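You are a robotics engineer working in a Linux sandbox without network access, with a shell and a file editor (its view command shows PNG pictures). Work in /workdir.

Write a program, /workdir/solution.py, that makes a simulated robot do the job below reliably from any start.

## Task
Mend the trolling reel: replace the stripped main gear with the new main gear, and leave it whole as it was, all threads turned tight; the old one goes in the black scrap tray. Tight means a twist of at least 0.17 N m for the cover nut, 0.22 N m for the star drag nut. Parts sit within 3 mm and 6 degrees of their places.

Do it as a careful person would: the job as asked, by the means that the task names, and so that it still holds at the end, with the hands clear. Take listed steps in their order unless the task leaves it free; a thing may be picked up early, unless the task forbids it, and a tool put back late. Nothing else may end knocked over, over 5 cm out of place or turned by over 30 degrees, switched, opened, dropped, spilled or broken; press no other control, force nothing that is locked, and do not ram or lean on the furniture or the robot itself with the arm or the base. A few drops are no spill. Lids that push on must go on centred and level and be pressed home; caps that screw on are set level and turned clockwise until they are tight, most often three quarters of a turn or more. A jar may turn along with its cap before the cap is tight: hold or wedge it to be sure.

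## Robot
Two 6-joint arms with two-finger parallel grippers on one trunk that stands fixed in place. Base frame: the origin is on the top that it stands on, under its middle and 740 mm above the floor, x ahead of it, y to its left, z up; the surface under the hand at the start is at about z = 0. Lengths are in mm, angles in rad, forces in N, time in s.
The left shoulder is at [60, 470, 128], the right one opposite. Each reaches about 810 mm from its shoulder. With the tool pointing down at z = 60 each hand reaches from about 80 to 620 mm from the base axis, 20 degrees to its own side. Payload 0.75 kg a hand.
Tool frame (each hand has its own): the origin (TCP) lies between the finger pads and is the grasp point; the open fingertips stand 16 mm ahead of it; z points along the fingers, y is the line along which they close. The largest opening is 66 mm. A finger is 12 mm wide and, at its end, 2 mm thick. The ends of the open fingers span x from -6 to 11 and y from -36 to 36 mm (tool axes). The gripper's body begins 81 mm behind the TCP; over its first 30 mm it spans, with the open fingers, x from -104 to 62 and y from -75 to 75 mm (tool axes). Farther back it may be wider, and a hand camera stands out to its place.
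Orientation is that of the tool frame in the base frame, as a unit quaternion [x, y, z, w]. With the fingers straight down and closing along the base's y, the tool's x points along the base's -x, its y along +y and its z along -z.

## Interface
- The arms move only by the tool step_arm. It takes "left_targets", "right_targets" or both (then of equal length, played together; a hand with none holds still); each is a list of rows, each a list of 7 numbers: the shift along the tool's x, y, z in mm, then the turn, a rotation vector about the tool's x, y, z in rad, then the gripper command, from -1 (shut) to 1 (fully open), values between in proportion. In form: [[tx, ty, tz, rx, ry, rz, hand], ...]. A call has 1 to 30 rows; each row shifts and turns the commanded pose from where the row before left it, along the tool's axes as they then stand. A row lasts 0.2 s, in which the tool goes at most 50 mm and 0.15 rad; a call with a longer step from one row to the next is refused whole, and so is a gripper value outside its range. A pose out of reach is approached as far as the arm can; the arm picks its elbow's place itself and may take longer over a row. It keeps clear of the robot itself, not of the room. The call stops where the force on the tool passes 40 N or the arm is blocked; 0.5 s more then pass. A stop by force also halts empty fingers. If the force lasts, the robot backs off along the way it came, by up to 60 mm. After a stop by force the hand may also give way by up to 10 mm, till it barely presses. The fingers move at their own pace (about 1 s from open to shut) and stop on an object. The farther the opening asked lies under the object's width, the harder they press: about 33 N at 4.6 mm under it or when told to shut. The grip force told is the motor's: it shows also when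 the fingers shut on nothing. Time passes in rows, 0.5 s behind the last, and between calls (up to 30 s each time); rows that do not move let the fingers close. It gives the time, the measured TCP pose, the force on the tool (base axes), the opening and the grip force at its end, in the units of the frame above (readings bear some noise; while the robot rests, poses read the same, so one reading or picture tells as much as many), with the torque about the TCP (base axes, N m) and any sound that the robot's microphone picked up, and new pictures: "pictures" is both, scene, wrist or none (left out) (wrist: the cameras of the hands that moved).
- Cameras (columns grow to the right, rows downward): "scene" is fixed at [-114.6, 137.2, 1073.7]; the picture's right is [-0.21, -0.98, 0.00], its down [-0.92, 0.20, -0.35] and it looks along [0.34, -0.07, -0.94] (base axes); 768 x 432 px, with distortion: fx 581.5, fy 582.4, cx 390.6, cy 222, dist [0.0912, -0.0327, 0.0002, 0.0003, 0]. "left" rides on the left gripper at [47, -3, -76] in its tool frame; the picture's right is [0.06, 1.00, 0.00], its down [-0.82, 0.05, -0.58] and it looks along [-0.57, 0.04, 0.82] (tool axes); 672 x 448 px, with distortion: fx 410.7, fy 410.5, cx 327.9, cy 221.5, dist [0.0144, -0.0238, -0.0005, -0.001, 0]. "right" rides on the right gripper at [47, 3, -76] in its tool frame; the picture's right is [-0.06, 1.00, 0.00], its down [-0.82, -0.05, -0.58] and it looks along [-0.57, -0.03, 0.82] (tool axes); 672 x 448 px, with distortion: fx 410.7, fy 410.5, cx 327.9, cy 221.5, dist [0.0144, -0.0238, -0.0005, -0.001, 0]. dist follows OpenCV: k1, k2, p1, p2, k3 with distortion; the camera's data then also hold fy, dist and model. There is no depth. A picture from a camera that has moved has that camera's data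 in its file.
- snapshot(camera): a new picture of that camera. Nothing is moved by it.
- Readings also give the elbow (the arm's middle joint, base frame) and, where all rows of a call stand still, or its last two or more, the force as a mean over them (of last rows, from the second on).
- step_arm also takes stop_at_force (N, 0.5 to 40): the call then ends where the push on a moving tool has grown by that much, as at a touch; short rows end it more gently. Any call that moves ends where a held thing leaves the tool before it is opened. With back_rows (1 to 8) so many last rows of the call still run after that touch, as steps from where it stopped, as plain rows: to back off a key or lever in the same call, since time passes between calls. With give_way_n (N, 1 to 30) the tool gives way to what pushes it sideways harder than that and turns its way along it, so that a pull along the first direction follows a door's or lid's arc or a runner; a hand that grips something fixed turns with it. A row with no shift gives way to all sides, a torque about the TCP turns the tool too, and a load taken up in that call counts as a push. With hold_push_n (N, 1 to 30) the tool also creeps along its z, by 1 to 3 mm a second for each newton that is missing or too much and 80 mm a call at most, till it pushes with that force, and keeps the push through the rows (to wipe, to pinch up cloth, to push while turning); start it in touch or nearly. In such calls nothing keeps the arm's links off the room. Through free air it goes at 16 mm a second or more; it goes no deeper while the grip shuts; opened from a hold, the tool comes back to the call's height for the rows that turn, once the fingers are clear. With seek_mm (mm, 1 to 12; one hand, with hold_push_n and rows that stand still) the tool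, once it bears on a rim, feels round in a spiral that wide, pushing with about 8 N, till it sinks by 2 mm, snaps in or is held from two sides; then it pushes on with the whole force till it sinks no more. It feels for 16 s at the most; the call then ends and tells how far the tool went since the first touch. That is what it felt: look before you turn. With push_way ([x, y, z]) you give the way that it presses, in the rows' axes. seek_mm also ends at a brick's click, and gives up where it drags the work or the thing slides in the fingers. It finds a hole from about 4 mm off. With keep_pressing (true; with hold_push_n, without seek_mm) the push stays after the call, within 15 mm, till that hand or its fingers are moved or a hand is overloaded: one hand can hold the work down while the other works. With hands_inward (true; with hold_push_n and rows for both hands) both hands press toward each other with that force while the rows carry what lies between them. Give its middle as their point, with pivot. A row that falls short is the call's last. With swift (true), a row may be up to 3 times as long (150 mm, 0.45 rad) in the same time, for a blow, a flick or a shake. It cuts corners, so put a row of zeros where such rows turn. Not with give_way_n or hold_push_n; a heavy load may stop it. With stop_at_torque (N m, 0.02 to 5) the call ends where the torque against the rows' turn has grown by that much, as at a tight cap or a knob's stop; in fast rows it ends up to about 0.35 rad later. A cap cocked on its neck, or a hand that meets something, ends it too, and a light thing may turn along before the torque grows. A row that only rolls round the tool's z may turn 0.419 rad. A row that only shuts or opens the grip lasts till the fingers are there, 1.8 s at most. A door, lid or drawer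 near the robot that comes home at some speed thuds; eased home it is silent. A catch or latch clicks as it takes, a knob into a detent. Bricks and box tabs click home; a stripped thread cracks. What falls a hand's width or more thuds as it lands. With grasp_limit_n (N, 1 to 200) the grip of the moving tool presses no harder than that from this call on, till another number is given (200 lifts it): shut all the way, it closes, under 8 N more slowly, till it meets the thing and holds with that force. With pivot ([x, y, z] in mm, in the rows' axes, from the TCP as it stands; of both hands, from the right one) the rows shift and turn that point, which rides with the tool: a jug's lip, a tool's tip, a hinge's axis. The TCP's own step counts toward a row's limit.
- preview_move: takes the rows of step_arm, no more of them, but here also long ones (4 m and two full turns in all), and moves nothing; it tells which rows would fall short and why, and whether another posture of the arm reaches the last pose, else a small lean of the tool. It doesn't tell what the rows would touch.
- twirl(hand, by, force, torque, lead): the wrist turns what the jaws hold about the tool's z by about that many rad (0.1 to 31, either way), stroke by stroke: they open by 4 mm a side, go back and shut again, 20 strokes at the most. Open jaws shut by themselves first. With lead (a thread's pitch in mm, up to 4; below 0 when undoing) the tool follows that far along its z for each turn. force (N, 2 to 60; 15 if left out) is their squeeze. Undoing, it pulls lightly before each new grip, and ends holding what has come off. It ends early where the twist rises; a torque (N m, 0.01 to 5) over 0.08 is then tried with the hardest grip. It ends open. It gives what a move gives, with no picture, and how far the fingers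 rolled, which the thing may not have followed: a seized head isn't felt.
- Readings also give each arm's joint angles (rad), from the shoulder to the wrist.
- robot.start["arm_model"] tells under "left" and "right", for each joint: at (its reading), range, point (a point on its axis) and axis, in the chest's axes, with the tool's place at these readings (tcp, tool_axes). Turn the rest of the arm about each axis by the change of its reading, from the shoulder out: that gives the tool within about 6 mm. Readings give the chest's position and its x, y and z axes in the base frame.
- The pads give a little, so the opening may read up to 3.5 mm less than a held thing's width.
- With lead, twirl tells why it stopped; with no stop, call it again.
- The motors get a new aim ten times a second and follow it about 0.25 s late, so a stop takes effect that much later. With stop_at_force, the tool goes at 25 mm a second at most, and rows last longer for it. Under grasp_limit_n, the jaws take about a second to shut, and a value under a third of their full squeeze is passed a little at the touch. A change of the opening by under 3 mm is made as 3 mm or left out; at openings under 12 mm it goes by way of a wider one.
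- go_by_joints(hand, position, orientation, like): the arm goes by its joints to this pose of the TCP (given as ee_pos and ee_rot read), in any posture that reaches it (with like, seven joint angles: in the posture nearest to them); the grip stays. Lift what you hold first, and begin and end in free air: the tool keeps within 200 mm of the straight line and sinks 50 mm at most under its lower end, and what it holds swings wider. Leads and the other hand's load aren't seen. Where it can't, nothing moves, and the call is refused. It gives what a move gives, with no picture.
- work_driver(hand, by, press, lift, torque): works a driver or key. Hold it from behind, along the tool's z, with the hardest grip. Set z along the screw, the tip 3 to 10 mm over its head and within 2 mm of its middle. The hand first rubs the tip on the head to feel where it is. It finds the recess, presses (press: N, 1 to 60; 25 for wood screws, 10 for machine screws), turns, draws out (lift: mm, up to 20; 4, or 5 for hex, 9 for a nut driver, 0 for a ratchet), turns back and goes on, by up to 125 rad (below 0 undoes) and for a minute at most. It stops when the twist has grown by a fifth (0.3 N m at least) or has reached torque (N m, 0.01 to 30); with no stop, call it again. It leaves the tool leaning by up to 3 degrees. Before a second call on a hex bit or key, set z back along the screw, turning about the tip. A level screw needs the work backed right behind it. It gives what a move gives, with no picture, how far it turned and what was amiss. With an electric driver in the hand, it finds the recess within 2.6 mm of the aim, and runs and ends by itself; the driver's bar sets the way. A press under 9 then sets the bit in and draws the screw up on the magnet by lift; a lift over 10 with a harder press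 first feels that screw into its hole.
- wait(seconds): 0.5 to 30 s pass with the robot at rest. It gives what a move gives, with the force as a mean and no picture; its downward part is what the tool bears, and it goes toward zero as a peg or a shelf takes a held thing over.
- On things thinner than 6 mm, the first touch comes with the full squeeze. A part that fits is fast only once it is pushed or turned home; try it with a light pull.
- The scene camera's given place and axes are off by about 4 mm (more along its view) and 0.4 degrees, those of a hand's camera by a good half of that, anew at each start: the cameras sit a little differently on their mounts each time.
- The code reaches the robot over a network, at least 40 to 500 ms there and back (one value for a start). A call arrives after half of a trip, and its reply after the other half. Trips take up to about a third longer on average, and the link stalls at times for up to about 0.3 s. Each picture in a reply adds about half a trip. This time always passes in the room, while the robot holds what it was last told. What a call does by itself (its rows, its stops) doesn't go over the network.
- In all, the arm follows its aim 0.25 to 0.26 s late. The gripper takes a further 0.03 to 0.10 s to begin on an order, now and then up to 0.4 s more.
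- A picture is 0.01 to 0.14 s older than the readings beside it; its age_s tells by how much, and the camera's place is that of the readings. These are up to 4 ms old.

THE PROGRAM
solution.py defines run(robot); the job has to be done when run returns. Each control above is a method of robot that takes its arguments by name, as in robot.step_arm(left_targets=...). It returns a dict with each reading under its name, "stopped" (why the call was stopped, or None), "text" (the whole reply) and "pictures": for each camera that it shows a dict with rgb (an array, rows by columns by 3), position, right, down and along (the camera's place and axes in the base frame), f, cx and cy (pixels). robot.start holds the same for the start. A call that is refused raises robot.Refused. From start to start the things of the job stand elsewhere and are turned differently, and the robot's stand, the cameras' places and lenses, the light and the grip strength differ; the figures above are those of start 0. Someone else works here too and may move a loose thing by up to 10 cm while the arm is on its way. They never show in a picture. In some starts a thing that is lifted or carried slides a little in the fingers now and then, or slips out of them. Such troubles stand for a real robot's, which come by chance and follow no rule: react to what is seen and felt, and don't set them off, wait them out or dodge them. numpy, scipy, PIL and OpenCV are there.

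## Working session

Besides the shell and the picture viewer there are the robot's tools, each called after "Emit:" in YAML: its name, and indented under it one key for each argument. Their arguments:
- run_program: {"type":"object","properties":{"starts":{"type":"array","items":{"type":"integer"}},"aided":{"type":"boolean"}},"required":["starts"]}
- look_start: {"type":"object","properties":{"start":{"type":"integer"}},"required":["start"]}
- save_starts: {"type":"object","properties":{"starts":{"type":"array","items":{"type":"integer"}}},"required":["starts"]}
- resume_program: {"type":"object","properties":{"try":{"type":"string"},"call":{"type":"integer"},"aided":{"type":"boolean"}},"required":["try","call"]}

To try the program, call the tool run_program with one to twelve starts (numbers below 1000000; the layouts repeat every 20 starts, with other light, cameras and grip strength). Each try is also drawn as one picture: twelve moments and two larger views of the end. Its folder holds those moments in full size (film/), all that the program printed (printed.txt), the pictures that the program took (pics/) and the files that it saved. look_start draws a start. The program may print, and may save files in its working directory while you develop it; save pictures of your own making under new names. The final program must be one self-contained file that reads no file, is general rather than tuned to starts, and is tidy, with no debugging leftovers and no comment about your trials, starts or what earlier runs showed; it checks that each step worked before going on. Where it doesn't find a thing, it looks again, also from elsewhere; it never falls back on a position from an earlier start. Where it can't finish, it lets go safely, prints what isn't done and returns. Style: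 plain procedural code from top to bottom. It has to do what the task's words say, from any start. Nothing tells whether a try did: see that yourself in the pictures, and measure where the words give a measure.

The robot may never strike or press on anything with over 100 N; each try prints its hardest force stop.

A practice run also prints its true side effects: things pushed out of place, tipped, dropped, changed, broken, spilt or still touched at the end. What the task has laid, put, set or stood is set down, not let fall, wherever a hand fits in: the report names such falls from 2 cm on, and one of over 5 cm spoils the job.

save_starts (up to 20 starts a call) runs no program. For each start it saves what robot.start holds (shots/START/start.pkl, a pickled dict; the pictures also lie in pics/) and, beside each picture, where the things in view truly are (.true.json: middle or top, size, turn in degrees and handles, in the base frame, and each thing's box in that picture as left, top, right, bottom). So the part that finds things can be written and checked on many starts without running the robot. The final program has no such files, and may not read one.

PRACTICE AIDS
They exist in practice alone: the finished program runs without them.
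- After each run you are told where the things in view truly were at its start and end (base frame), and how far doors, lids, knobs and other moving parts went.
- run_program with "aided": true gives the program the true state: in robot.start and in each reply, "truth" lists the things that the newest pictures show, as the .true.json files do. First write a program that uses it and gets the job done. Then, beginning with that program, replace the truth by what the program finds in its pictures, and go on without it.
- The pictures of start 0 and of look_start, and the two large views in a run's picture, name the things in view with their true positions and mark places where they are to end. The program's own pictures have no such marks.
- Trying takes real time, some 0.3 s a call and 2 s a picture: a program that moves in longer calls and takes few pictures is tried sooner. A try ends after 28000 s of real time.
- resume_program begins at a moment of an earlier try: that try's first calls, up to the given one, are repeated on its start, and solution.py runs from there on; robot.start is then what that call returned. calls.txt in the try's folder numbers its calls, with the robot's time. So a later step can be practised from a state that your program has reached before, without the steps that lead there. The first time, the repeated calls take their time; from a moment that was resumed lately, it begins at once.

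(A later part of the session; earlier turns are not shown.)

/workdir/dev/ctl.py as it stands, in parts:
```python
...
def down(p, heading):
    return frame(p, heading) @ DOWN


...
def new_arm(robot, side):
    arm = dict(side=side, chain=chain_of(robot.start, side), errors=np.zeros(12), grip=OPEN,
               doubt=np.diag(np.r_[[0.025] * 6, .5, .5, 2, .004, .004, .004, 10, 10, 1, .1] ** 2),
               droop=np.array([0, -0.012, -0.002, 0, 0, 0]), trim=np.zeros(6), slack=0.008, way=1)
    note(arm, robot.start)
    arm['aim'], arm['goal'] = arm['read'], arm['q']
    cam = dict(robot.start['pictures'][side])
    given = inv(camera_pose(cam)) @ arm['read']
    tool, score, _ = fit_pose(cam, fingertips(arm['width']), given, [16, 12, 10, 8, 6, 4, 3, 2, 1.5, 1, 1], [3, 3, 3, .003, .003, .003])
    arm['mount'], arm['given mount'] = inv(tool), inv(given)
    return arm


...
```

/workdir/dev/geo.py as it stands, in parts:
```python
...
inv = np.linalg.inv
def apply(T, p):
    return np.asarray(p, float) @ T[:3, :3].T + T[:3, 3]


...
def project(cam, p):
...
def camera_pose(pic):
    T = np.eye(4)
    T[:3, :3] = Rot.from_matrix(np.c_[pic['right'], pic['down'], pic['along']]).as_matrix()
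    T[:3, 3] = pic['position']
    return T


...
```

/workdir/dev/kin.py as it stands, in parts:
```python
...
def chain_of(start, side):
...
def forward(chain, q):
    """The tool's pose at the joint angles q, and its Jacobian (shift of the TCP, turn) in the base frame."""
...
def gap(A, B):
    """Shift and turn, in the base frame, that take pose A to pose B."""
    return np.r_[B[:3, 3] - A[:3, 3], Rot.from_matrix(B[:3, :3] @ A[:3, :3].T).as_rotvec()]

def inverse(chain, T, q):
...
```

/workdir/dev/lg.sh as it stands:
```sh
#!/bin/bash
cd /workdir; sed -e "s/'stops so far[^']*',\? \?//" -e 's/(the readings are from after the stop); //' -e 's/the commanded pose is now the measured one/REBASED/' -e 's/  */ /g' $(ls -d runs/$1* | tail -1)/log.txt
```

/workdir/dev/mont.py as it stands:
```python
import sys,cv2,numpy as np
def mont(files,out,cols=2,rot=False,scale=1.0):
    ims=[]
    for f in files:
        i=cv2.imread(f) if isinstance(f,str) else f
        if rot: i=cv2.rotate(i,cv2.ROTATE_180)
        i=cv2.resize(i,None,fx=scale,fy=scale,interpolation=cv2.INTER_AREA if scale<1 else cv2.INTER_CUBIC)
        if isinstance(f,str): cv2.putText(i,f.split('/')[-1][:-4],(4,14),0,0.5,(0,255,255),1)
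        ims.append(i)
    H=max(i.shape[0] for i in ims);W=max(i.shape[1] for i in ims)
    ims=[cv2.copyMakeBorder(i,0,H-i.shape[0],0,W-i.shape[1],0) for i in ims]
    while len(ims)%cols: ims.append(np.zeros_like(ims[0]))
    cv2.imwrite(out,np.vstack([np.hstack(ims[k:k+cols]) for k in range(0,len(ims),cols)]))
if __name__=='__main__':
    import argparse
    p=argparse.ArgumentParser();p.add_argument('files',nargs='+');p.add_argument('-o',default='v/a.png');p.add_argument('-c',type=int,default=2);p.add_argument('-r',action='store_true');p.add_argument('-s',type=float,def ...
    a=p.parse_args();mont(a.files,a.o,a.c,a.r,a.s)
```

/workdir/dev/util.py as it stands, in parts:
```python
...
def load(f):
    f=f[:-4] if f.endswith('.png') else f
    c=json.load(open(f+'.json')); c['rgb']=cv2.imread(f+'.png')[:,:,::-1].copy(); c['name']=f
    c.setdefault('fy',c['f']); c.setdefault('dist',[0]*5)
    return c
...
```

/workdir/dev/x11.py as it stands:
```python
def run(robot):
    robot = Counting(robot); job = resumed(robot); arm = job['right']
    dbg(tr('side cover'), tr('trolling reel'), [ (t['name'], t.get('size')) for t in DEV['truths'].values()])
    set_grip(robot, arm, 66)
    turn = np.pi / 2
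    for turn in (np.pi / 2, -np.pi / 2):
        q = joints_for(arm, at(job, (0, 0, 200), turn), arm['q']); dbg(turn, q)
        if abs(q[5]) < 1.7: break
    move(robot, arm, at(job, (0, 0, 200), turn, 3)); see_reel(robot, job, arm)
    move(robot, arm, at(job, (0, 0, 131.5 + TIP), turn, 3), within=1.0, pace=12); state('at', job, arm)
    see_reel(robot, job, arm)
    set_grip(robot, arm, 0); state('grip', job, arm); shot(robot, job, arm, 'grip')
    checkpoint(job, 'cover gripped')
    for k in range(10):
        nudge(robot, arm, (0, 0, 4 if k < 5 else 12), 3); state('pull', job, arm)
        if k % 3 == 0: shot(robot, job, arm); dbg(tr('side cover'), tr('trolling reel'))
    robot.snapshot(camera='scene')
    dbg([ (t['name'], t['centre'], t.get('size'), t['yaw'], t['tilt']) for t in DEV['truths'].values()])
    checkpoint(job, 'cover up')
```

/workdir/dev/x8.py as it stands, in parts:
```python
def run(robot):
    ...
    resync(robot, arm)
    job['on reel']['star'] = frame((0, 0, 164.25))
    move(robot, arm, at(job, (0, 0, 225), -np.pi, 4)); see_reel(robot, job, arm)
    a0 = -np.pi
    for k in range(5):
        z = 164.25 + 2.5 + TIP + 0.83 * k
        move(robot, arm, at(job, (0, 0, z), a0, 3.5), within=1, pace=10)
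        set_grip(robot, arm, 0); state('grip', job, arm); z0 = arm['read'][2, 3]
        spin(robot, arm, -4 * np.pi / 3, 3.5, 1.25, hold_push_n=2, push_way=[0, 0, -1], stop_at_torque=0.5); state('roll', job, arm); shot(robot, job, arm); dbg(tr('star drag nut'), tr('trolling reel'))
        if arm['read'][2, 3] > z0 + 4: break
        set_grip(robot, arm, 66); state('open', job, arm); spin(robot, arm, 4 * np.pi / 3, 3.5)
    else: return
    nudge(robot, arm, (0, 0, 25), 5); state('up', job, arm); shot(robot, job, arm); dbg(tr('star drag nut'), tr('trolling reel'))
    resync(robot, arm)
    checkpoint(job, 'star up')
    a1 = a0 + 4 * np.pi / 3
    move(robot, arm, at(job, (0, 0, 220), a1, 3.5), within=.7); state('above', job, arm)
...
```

View /workdir/v/a.png

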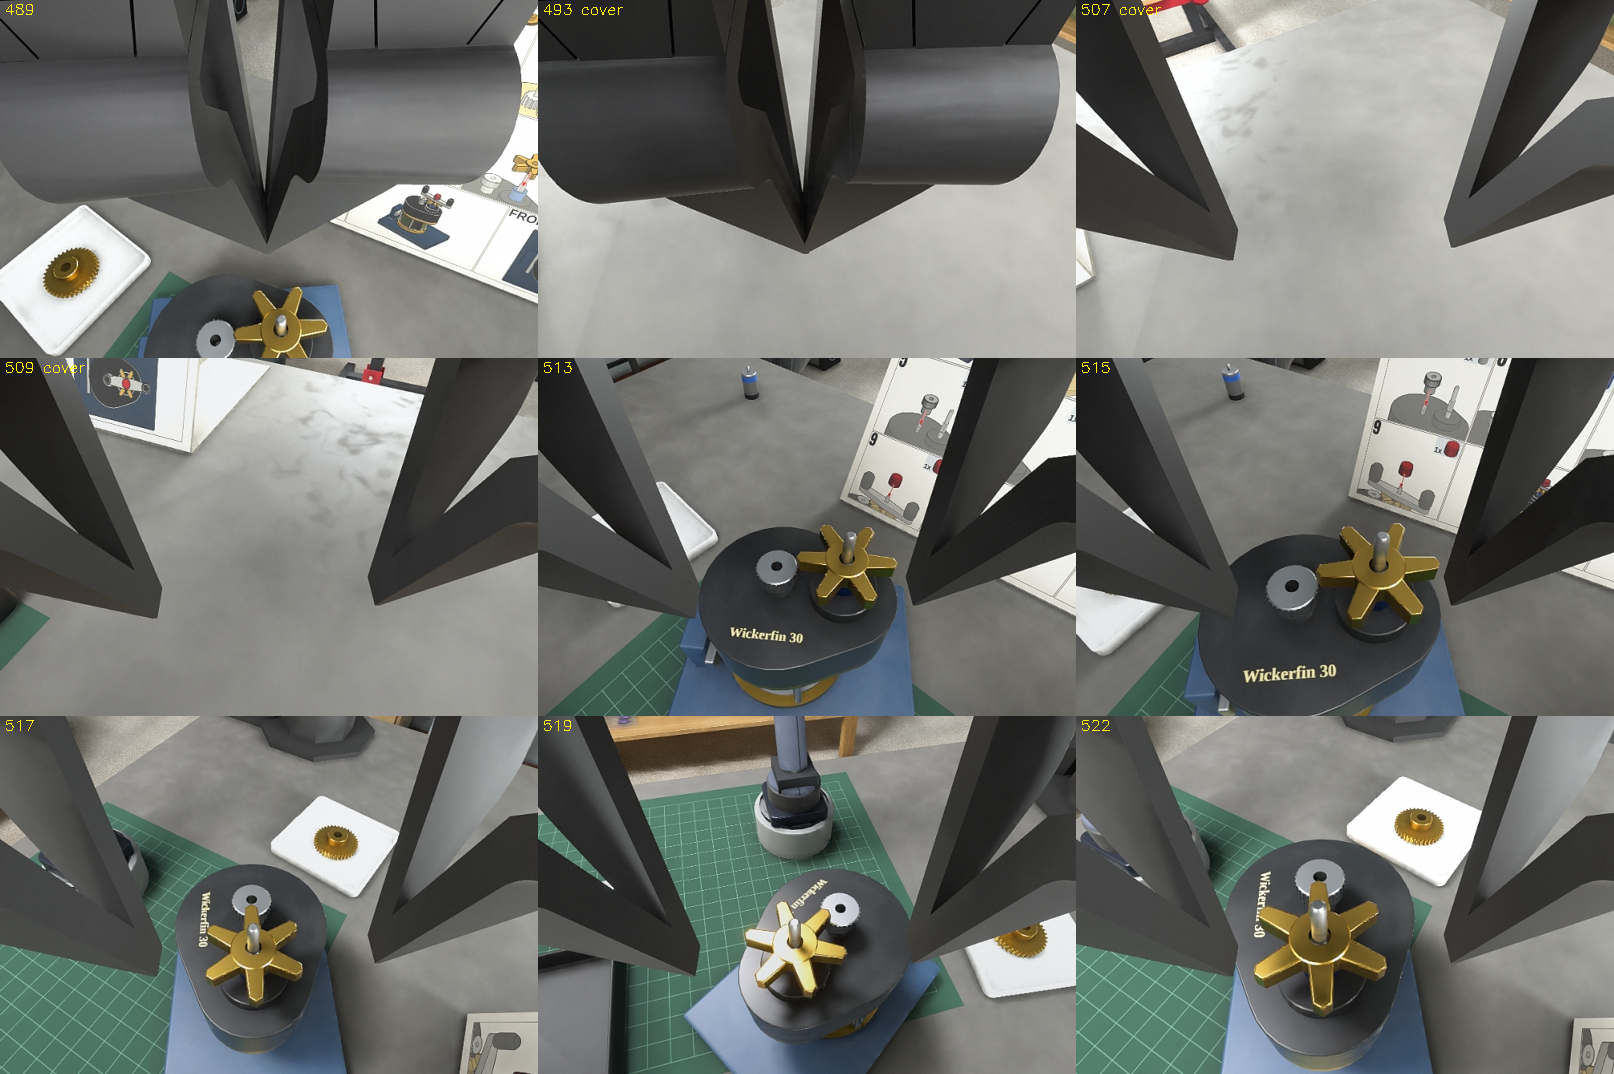

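```bash
cd /workdir/dev && cat > t14.py <<'E'
import json,glob,pickle
from util import *
from ctl import *
from mont import mont
ims=[]
for n in range(20):
    t=json.load(open(glob.glob(f'/workdir/shots/{n}/pics/*scene.true.json')[0]))
    t=t if isinstance(t,list) else t['things']
    d={x['name']:x for x in t if 'centre' in x}
    r=d['trolling reel']; y=np.radians(r['yaw']); u=np.array([np.cos(y),np.sin(y)]); m=np.array(r['centre'][:2])+30*u; p=m-40*u
    g=lambda k:(d[k]['centre'][:2],d[k]['yaw']) if k in d else None
    print(n,m.round(),r['yaw'],'R',np.hypot(*(m-(60,-470))).round(),np.hypot(*(p-(60,-470))).round(),'L',np.hypot(*(m-(60,470))).round(),'tray',g('black scrap tray'),'leaf',g('gear change leaflet'),'star',g('star drag nut') and g('star drag nut')[1], g('reel crank') and g('reel crank')[1])
    s=pickle.load(open(f'/workdir/shots/{n}/start.pkl','rb')); c=s['pictures']['scene']
    X,Y=np.meshgrid(np.arange(600,-300,-4.),np.arange(500,-800,-4.),indexing='ij')
    uv=project(c,apply(inv(camera_pose(c)),np.c_[X.ravel(),Y.ravel(),np.zeros(X.size)])).reshape(*X.shape,2).astype(np.float32)
    im=cv2.remap(c['rgb'][:,:,::-1].copy(),uv,None,cv2.INTER_LINEAR)
    for x in range(-200,600,100):
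        for yy in range(-700,500,100): cv2.circle(im,((500-yy)//4,(600-x)//4),1,(0,0,255),-1)
    cv2.circle(im,(125,150),3,(0,255,255),-1); cv2.putText(im,str(n),(4,14),0,0.5,(0,255,255),1); ims.append(im)
mont(ims,'/workdir/v/a.png',5)
ch=chain_of(s,'right'); print(ch['range'], ch['points'], ch['tool'][:3,3])
for z in (20,120,165,200,230,260,280):
    out=[]
    for R in (400,450,480,500,520,540,560,580):
        T=down((60,-470+R,z),np.pi/2); q=inverse(ch,T,np.array([1.5,.3,1.2,0,1.6,0])); out.append(round(q[2],2) if np.abs(gap(forward(ch,q)[0],T)).max()<.01 else None)
    print(z,out)
E
python3 t14.py
```

```text
0 [235. -39.] -55.0 R 466.0 489.0 L 538.0 tray ([200.0, -279.0], -89.0) leaf ([523.0, -143.0], -87.0) star -55.0 -55.0
1 [ 194. -120.] -120.0 R 375.0 414.0 L 605.0 tray ([221.0, -331.0], -94.0) leaf ([556.0, -193.0], -90.0) star -120.0 -120.0
2 [164. -73.] -95.0 R 411.0 450.0 L 553.0 tray ([172.0, -273.0], -89.0) leaf ([514.0, -99.0], -96.0) star -95.0 -95.0
3 [162.  11.] -98.0 R 492.0 532.0 L 470.0 tray ([172.0, -240.0], -96.0) leaf ([462.0, -72.0], -95.0) star -98.0 -98.0
4 [195.  -5.] -94.0 R 484.0 523.0 L 494.0 tray ([176.0, -176.0], -85.0) leaf ([521.0, -45.0], -94.0) star -94.0 -94.0
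5 [156. -95.] -100.0 R 387.0 427.0 L 573.0 tray ([189.0, -280.0], -86.0) leaf None star -100.0 -100.0
6 [165.  -7.] -102.0 R 474.0 514.0 L 489.0 tray ([167.0, -231.0], -93.0) leaf ([447.0, -93.0], -95.0) star -102.0 -102.0
7 [182. -22.] -75.0 R 464.0 499.0 L 507.0 tray ([143.0, -233.0], -89.0) leaf ([468.0, -102.0], -93.0) star -75.0 -75.0
8 [187. -93.] -98.0 R 398.0 437.0 L 577.0 tray ([185.0, -270.0], -90.0) leaf ([504.0, -87.0], -92.0) star -98.0 -98.0
9 [152.   6.] -91.0 R 485.0 524.0 L 473.0 tray ([146.0, -231.0], -92.0) leaf ([471.0, -102.0], -88.0) star -91.0 -91.0
10 [204. -81.] -66.0 R 414.0 444.0 L 570.0 tray ([191.0, -275.0], -89.0) leaf ([503.0, -148.0], -94.0) star -66.0 -66.0
11 [189.  -1.] -99.0 R 487.0 527.0 L 488.0 tray ([191.0, -177.0], -95.0) leaf ([502.0, -42.0], -91.0) star -99.0 -99.0
12 [193. -90.] -78.0 R 402.0 437.0 L 576.0 tray ([177.0, -283.0], -92.0) leaf ([511.0, -102.0], -95.0) star -78.0 -78.0
13 [156. -24.] -91.0 R 456.0 496.0 L 503.0 tray ([150.0, -231.0], -88.0) leaf ([464.0, -34.0], -85.0) star -91.0 -91.0
14 [231. -83.] -83.0 R 423.0 458.0 L 579.0 tray ([223.0, -284.0], -88.0) leaf ([565.0, -97.0], -91.0) star -83.0 -83.0
15 [205. -16.] -113.0 R 477.0 517.0 L 507.0 tray ([213.0, -221.0], -89.0) leaf ([570.0, -55.0], -92.0) star -113.0 -113.0
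16 [209. -38.] -79.0 R 456.0 492.0 L 530.0 tray ([168.0, -281.0], -88.0) leaf ([525.0, -120.0], -90.0) star -79.0 -79.0
17 [232.  -3.] -91.0 R 498.0 536.0 L 503.0 tray ([260.0, -224.0], -89.0) leaf ([550.0, -71.0], -88.0) star -91.0 -91.0
18 [179. -97.] -78.0 R 391.0 426.0 L 580.0 tray ([191.0, -276.0], -86.0) leaf ([502.0, -84.0], -91.0) star -78.0 -78.0
19 [145. -43.] -86.0 R 435.0 474.0 L 520.0 tray ([170.0, -226.0], -90.0) leaf ([485.0, -31.0], -90.0) star -86.0 -86.0
[[-3.05  3.05]
 [-1.82  1.22]
 [ 0.03  3.11]
 [-3.05  3.05]
 [-1.83  2.2 ]
 [-3.05  3.05]] [[  59.9 -470.1   79.6]
 [  59.9 -470.1  127.6]
 [  90.8 -434.6  429.8]
 [ 215.4 -291.2  492.5]
 [ 277.6 -219.5  523.8]
 [ 276.5 -220.4  419. ]] [ 275.5 -221.2  324.1]
20 [np.float64(1.85), np.float64(1.62), np.float64(1.46), np.float64(1.34), np.float64(1.22), np.float64(1.08), np.float64(0.91), np.float64(0.69)]
120 [np.float64(1.69), np.float64(1.46), np.float64(1.29), np.float64(1.17), np.float64(1.03), np.float64(0.85), np.float64(0.62), None]
165 [np.float64(1.59), np.float64(1.34), np.float64(1.17), np.float64(1.03), np.float64(0.87), np.float64(0.66), None, None]
200 [np.float64(1.49), np.float64(1.23), np.float64(1.05), np.float64(0.89), np.float64(0.7), np.float64(0.31), None, None]
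230 [np.float64(1.39), np.float64(1.12), np.float64(0.91), np.float64(0.73), np.float64(0.43), None, None, None]
260 [np.float64(1.27), np.float64(0.98), np.float64(0.74), np.float64(0.46), None, None, None, None]
280 [np.float64(1.19), np.float64(0.87), np.float64(0.57), None, None, None, None, None]
```

View /workdir/v/a.png

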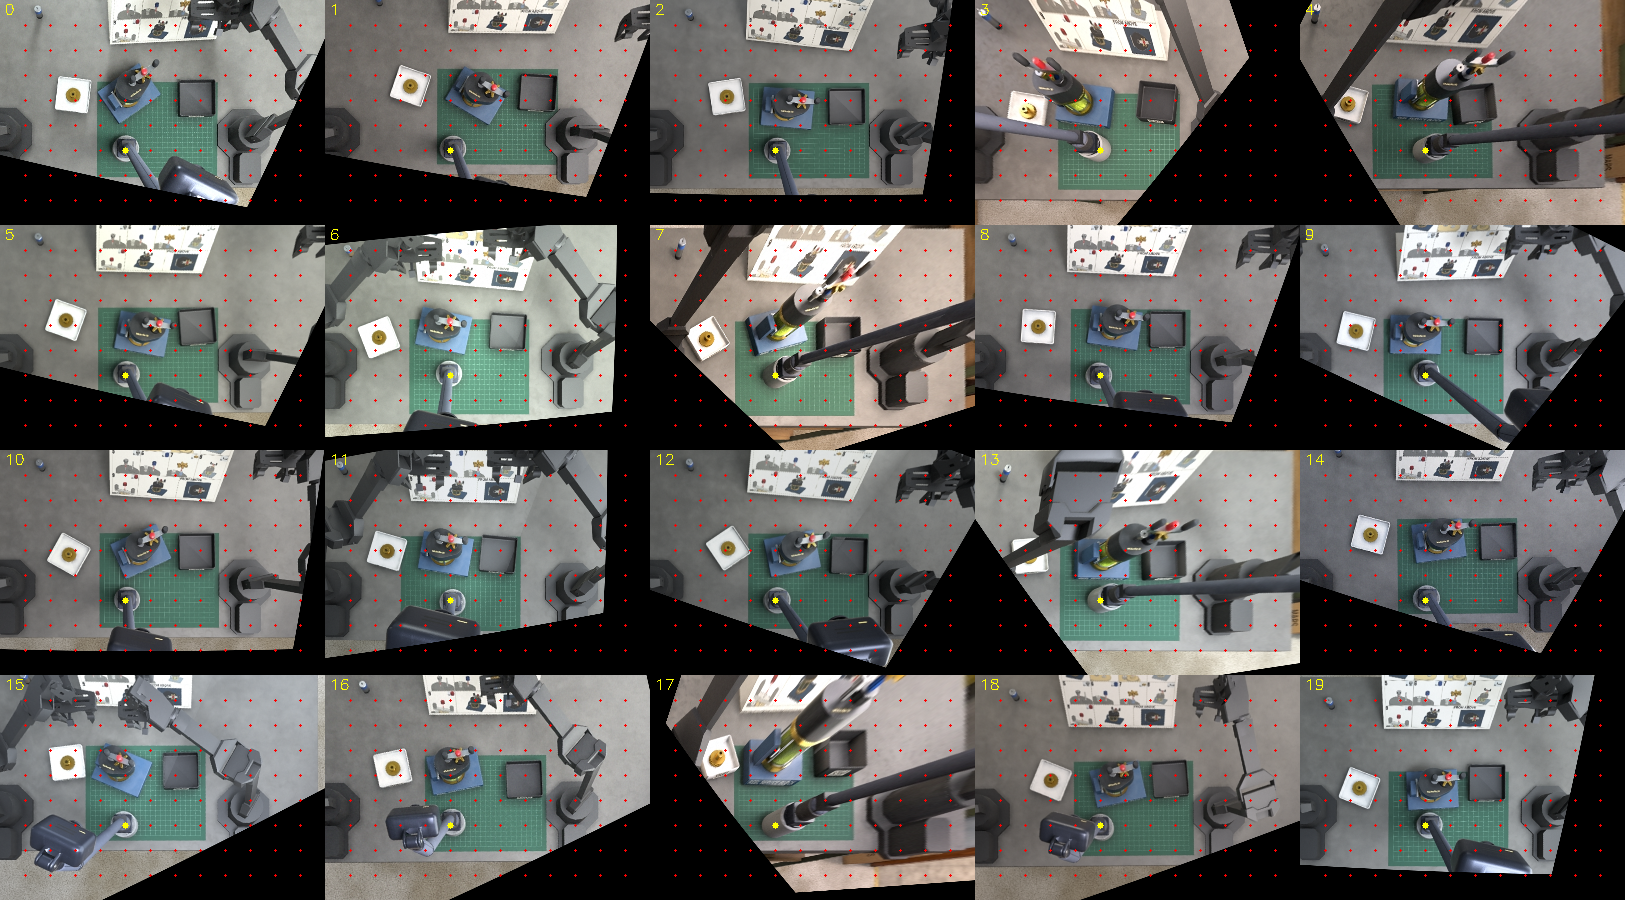

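```bash
cd /workdir/dev && cat x7.py x8.py x9.py; ./lg.sh 016 | cut -c1-190 | tail -32
```

```text
def run(robot):
    robot = Counting(robot); job = resumed(robot); arm = job['right']
    arm.update(droop=np.array([0, -0.011, -0.002, 0, 0, 0]), trim=np.zeros(6), slack=0.009, way=1)
    resync(robot, arm)
    job['on reel']['star'] = frame((0, 0, 164.25))
    move(robot, arm, at(job, (0, 0, 225), -np.pi, 4)); see_reel(robot, job, arm)
    a0 = -np.pi
    for k in range(12):
        z = 164.25 + 2.5 + TIP + 0.83 * k
        move(robot, arm, at(job, (0, 0, z), a0, 3.5), within=1, pace=10)
        set_grip(robot, arm, 0); state('grip', job, arm)
        spin(robot, arm, -4 * np.pi / 3, 3.5, 1.25); state('roll', job, arm); shot(robot, job, arm); dbg(tr('star drag nut'), tr('trolling reel'))
        z0 = arm['read'][2, 3]; nudge(robot, arm, (0, 0, 5), 3); state('pull', job, arm)
        if arm['read'][2, 3] > z0 + 2: break
        nudge(robot, arm, (0, 0, -5), 3)
        set_grip(robot, arm, 66); spin(robot, arm, 4 * np.pi / 3, 3.5)
    else: return
    nudge(robot, arm, (0, 0, 32), 5); state('up', job, arm); shot(robot, job, arm); dbg(tr('star drag nut'), tr('trolling reel'))
    checkpoint(job, 'star up')
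    spin(robot, arm, 1.2, 0)
    park(robot, job, arm, 'star', (50, -260), 2.5 + TIP, np.pi / 2, 66)
    for p, turn in (((0, -45, 200), -1.4), ((-20, 0, 215), -np.pi / 2), ((0, 0, 215), 0)):
        move(robot, arm, at(job, p, turn)); see_reel(robot, job, arm)
    checkpoint(job, 'star parked')
def run(robot):
    robot = Counting(robot); job = resumed(robot); arm = job['right']
    arm.update(droop=np.array([0, -0.018, -0.002, 0, 0, 0]), trim=np.zeros(6), slack=0.009, way=1)
    resync(robot, arm)
    job['on reel']['star'] = frame((0, 0, 164.25))
    move(robot, arm, at(job, (0, 0, 225), -np.pi, 4)); see_reel(robot, job, arm)
    a0 = -np.pi
    for k in range(5):
        z = 164.25 + 2.5 + TIP + 0.83 * k
        move(robot, arm, at(job, (0, 0, z), a0, 3.5), within=1, pace=10)
        set_grip(robot, arm, 0); state('grip', job, arm); z0 = arm['read'][2, 3]
        spin(robot, arm, -4 * np.pi / 3, 3.5, 1.25, hold_push_n=2, push_way=[0, 0, -1], stop_at_torque=0.5); state('roll', job, arm); shot(robot, job, arm); dbg(tr('star drag nut'), tr('trolling reel'))
        if arm['read'][2, 3] > z0 + 4: break
        set_grip(robot, arm, 66); state('open', job, arm); spin(robot, arm, 4 * np.pi / 3, 3.5)
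    else: return
    nudge(robot, arm, (0, 0, 25), 5); state('up', job, arm); shot(robot, job, arm); dbg(tr('star drag nut'), tr('trolling reel'))
    resync(robot, arm)
    checkpoint(job, 'star up')
    a1 = a0 + 4 * np.pi / 3
    move(robot, arm, at(job, (0, 0, 220), a1, 3.5), within=.7); state('above', job, arm)
    for k in range(8):
        nudge(robot, arm, (0, 0, -5), 3); state('down', job, arm)
        if arm['force'][2] > 9: break
    for k in range(11):
        spin(robot, arm, 4 * np.pi / 3, 3.5, 1.25, hold_push_n=2, stop_at_torque=0.2); state('roll', job, arm); stopped = arm['stopped']; shot(robot, job, arm); dbg(tr('star drag nut'), tr('trolling reel'))
        if stopped: break
        set_grip(robot, arm, 66); state('open', job, arm); spin(robot, arm, -4 * np.pi / 3, 3.5)
        move(robot, arm, at(job, (0, 0, 166 + 2.5 + TIP - 0.83 * (k + 1)), a1, 3.5), within=1, pace=10)
        set_grip(robot, arm, 0); state('grip', job, arm)
    checkpoint(job, 'star down')
    for k in range(12):
        spin(robot, arm, 0.04, 3.5); state('tight', job, arm)
        if arm['torque'][2] > 1.0 or 'heard' in arm['text']: break
    shot(robot, job, arm); dbg(tr('star drag nut'), tr('trolling reel'))
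def run(robot):
    robot = Counting(robot); job = resumed(robot); arm = job['right']
    spin(robot, arm, 1.2, 0)
    park(robot, job, arm, 'star', (55, -260), 2.5 + TIP, np.pi / 2, 66)
    for p, turn in (((0, -45, 200), -1.4), ((-20, 0, 215), -np.pi / 2), ((0, 0, 215), 0)):
        move(robot, arm, at(job, p, turn)); see_reel(robot, job, arm)
    set_grip(robot, arm, 34)
    move(robot, arm, at(job, (0, 0, 144.5 + TIP), 0, 2.5), within=.8, pace=15); see_reel(robot, job, arm)
    set_grip(robot, arm, 0); state('grip', job, arm)
    move(robot, arm, at(job, (0, 0, 225), 0, 2.5), pace=8); state('up', job, arm); shot(robot, job, arm); dbg(tr('spacer sleeve'), tr('trolling reel'))
    park(robot, job, arm, 'sleeve', (-30, -170), 2.5 + TIP, np.pi / 2, 34)
    for p, turn in (((0, -45, 200), -1.4), ((-40, 0, 215), -np.pi / 2)):
        move(robot, arm, at(job, p, turn)); see_reel(robot, job, arm)
    checkpoint(job, 'sleeve parked')
    set_grip(robot, arm, 34)
    a0 = -np.pi / 2 - 0.9
    for k in range(30):
        z = 142 + TIP + 0.36 * k
        move(robot, arm, at(job, (-40, 0, z), a0 + 0.9 + 0.9 + 0.9 - 1.8, 2.5) if 0 else at(job, (-40, 0, z), -0.9, 2.5), within=1.2, pace=15)
        set_grip(robot, arm, 0); state('grip', job, arm); z0 = arm['read'][2, 3]
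        spin(robot, arm, -1.8, 2.5, 1.25, hold_push_n=2, push_way=[0, 0, -1], stop_at_torque=0.6); state('roll', job, arm)
        if k % 4 == 0: shot(robot, job, arm); dbg(tr('cover nut'), tr('trolling reel'))
        if arm['read'][2, 3] > z0 + 4: break
        set_grip(robot, arm, 32); spin(robot, arm, 1.8, 2.5)
    else: return
    nudge(robot, arm, (0, 0, 55), 5); state('up', job, arm); shot(robot, job, arm); dbg(tr('cover nut'), tr('trolling reel'))
    resync(robot, arm)
    checkpoint(job, 'nut up')
[284] see 0.81 [ 0.64 -1.35 0.02 -0.1 0.12 0.82] [ 0.56 -1.13 0.05 -0.09 0.11 0.79]
[286] see 0.8 [ 0.79 -1.29 -0.19 0.09 0.31 0.58] [ 0.73 -1.18 -0.19 0.09 0.3 0.56]
[294] see 0.76 [ 0.4 -1.08 0.42 0.07 0.04 0.63] [ 0.29 -0.86 0.4 0.06 0.04 0.61]
[295] grip tcp [ -4.32 0.04 161.65] z [ -0.33 -0.34 -57.3 ] lag [ 0.2 1.88 6.73 0.93 -0.39 0.05] w 16.4 32.6 F [-2. -4.2 -0.1] [ 0.11 -0.06 -0.02] roll -0.99 []
[296] up tcp [ -2.24 -1.11 220.02] z [ 0.07 -0.12 -57.3 ] lag [ 0.58 0.33 9.76 0.71 -0.31 0.15] w 16.4 32.7 F [-4.1 -6.5 -3.4] [ 0.14 -0.15 -0.01] roll -0.98 []
[297] ([235.0, -42.0, 209.0], -54.0, 1) ([217.0, -16.0, 96.0], -54.0, 0)
[307] touch 5 tcp [ -29.14 -169.34 19.73] z [ 0.02 0.21 -57.3 ] lag [-1.32 1.06 -0.24 0.4 0.18 0.13] w 16.4 33.2 F [ 1.1 -1.5 11.1] [-0.21 -0.14 -0.04] roll 0.31 []
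[308] open tcp [ -25.04 -169.34 18.59] z [ 0.5 0.2 -57.3] lag [-5.42 1.06 0.96 0.41 0.67 0.14] w 32.8 0.0 F [ 5. -2.1 13.5] [-0.17 0.14 0.05] roll 0.31 []
[316] see 0.81 [ 0.67 -1.06 0.33 -0.14 -0.2 0.45] [ 0.61 -0.95 0.35 -0.13 -0.18 0.42]
[318] see 0.82 [ 0.83 -1.82 0.22 0.1 0.02 0.32] [ 0.75 -1.43 0.29 0.11 0.02 0.31]
[318] == checkpoint sleeve parked call 318
[326] grip tcp [-41.18 1.07 157.29] z [ 0.26 -0.38 -57.3 ] lag [-0.71 1.58 7.41 0.91 -0.3 -0.36] w 22.6 33.0 F [-0.5 -2.2 3.2] [0. 0.1 0.04] roll -0.03 []
[327] roll tcp [-42.01 -2.56 157.93] z [ 1.02 -1.15 -57.28] lag [-1.35 1.2 7.23 1.7 -0.35 0.53] w 22.6 33.2 F [0.9 0.2 1.2] [ 0.23 -0.17 -0.09] roll -1.81 []
[328] ([212.0, -8.0, 143.0], 48.0, 0) ([217.0, -16.0, 96.0], -54.0, 0)
[333] grip tcp [-41.76 1.85 162.03] z [ 0.36 -0.02 -57.3 ] lag [ 0.84 1.67 1.62 1.33 0.01 -0.4 ] w 22.6 33.0 F [-2.5 -6.3 0. ] [ 0.15 -0.11 0.03] roll -0.02 []
[334] roll tcp [-42.6 -3.61 162.08] z [ 0.71 -1.35 -57.28] lag [ 1.68 2.31 1.92 2.11 -0.74 0.57] w 22.6 32.7 F [1.4 4.9 4.3] [ 0.01 -0.01 -0.02] roll -1.8 []
[340] grip tcp [-41.48 1.52 160.09] z [ 0.13 -0.14 -57.3 ] lag [ 0.24 1.65 -3. 1.19 -0.27 -0.21] w 22.6 33.2 F [-0.7 -1.1 -0.3] [ 0.11 -0.02 -0.01] roll -0.02 []
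[341] roll tcp [-42.12 -3.09 160.29] z [ 0.7 -1.2 -57.28] lag [ 0.27 1.99 -2.8 1.97 -0.66 0.28] w 22.6 33.1 F [0. 3.7 0.9] [ 0.28 -0.05 -0.03] roll -1.8 []
[353] grip tcp [-39.99 -0.22 163.09] z [ 0.37 -0.6 -57.3 ] lag [ -1.37 3.15 -11.47 0.87 -0.17 -0.14] w 22.6 32.6 F [0.1 0.5 2.3] [-0.06 -0.04 0.02] roll -0.02 []
[354] roll tcp [-40.83 -1.45 163.48] z [ 0.61 -1.13 -57.29] lag [ -4.03 1.39 -11.42 1.09 -0.32 0.77] w 22.6 33.1 F [3.2 7.1 0.6] [ 0.18 -0.14 -0.01] roll -1.8 []
[366] grip tcp [-39.5 -0.57 166.9 ] z [ 0.5 -0.71 -57.29] lag [-3.07 3.71 -4.99 2.18 -0.43 -0.08] w 22.6 33.3 F [ 4.3 11.9 1.5] [-0.3 -0.04 0.01] roll -0.03 []
[367] roll tcp [-40.28 -0.51 167.38] z [ 0.5 -0.91 -57.29] lag [-6.81 1.21 -5.1 2.02 -0.44 0.89] w 22.6 33.2 F [ 4.8 13.4 -8.9] [ 0.11 -0.18 -0.02] roll -1.81 []
[368] ([211.0, -8.0, 144.0], 98.0, 0) ([217.0, -16.0, 96.0], -54.0, 0)
[380] grip tcp [-39.09 -1.58 170.58] z [ 0.62 -1.05 -57.29] lag [ -3.3 5.04 -10.81 2.15 -0.68 0.12] w 22.6 33.3 F [0.7 1. 0.1] [ 0.01 -0.09 0. ] roll -0.02 []
[381] roll tcp [-39.59 -1.1 170.91] z [ 0.86 -1.18 -57.28] lag [ -7.54 2.54 -10.72 2.15 -0.5 1.05] w 22.6 33.0 F [ 5.4 14.4 -7.7] [ 0.05 -0.14 -0.03] roll -1.81 []
[393] grip tcp [-38.89 -2.32 174.62] z [ 0.96 -1.15 -57.28] lag [ -1.73 5.29 -14.28 2.49 -0.67 0.07] w 22.2 33.1 F [ 2.3 4.4 -0.1] [-0.02 0.11 -0.01] roll -0.02 []
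[394] roll tcp [-39.89 -1.99 176.9 ] z [ 0.62 -0.83 -57.29] lag [0. 0. 0. 0. 0. 0.] w 0.0 25.6 F [3.4 7. 1.1] [-0.23 0.03 0.05] roll -0.03 ['stopped in row 1 (right hand): the held thing lef
[406] grip tcp [-36.82 5.92 164.41] z [ -0.24 0.77 -57.29] lag [ -3.83 4.25 -18.67 -0.13 2.37 7.2 ] w 22.2 32.8 F [-6.3 -5.8 19.5] [-1.69 -3.04 -1.22] roll 0.08 []
[407] roll tcp [-26.79 11.98 170.12] z [ -0.06 0.53 -57.3 ] lag [0. 0. 0. 0. 0. 0.] w 22.6 32.6 F [ 0.7 -0.9 8.6] [-0.04 0.01 0.04] roll -0.18 ['stopped in row 3 (right hand): the arm was bl
[408] up tcp [-33.49 16.8 194.42] z [ -1.14 -1.46 -57.27] lag [0. 0. 0. 0. 0. 0.] w 0.0 23.6 F [3.1 6.9 2.5] [-0.24 -0.02 -0.06] roll -0.19 ['stopped in row 12 (right hand): the held thing l
[409] ([226.0, -5.0, 144.0], -132.0, 0) ([235.0, -10.0, 96.0], -31.0, 0)
[410] == checkpoint nut up call 410
```

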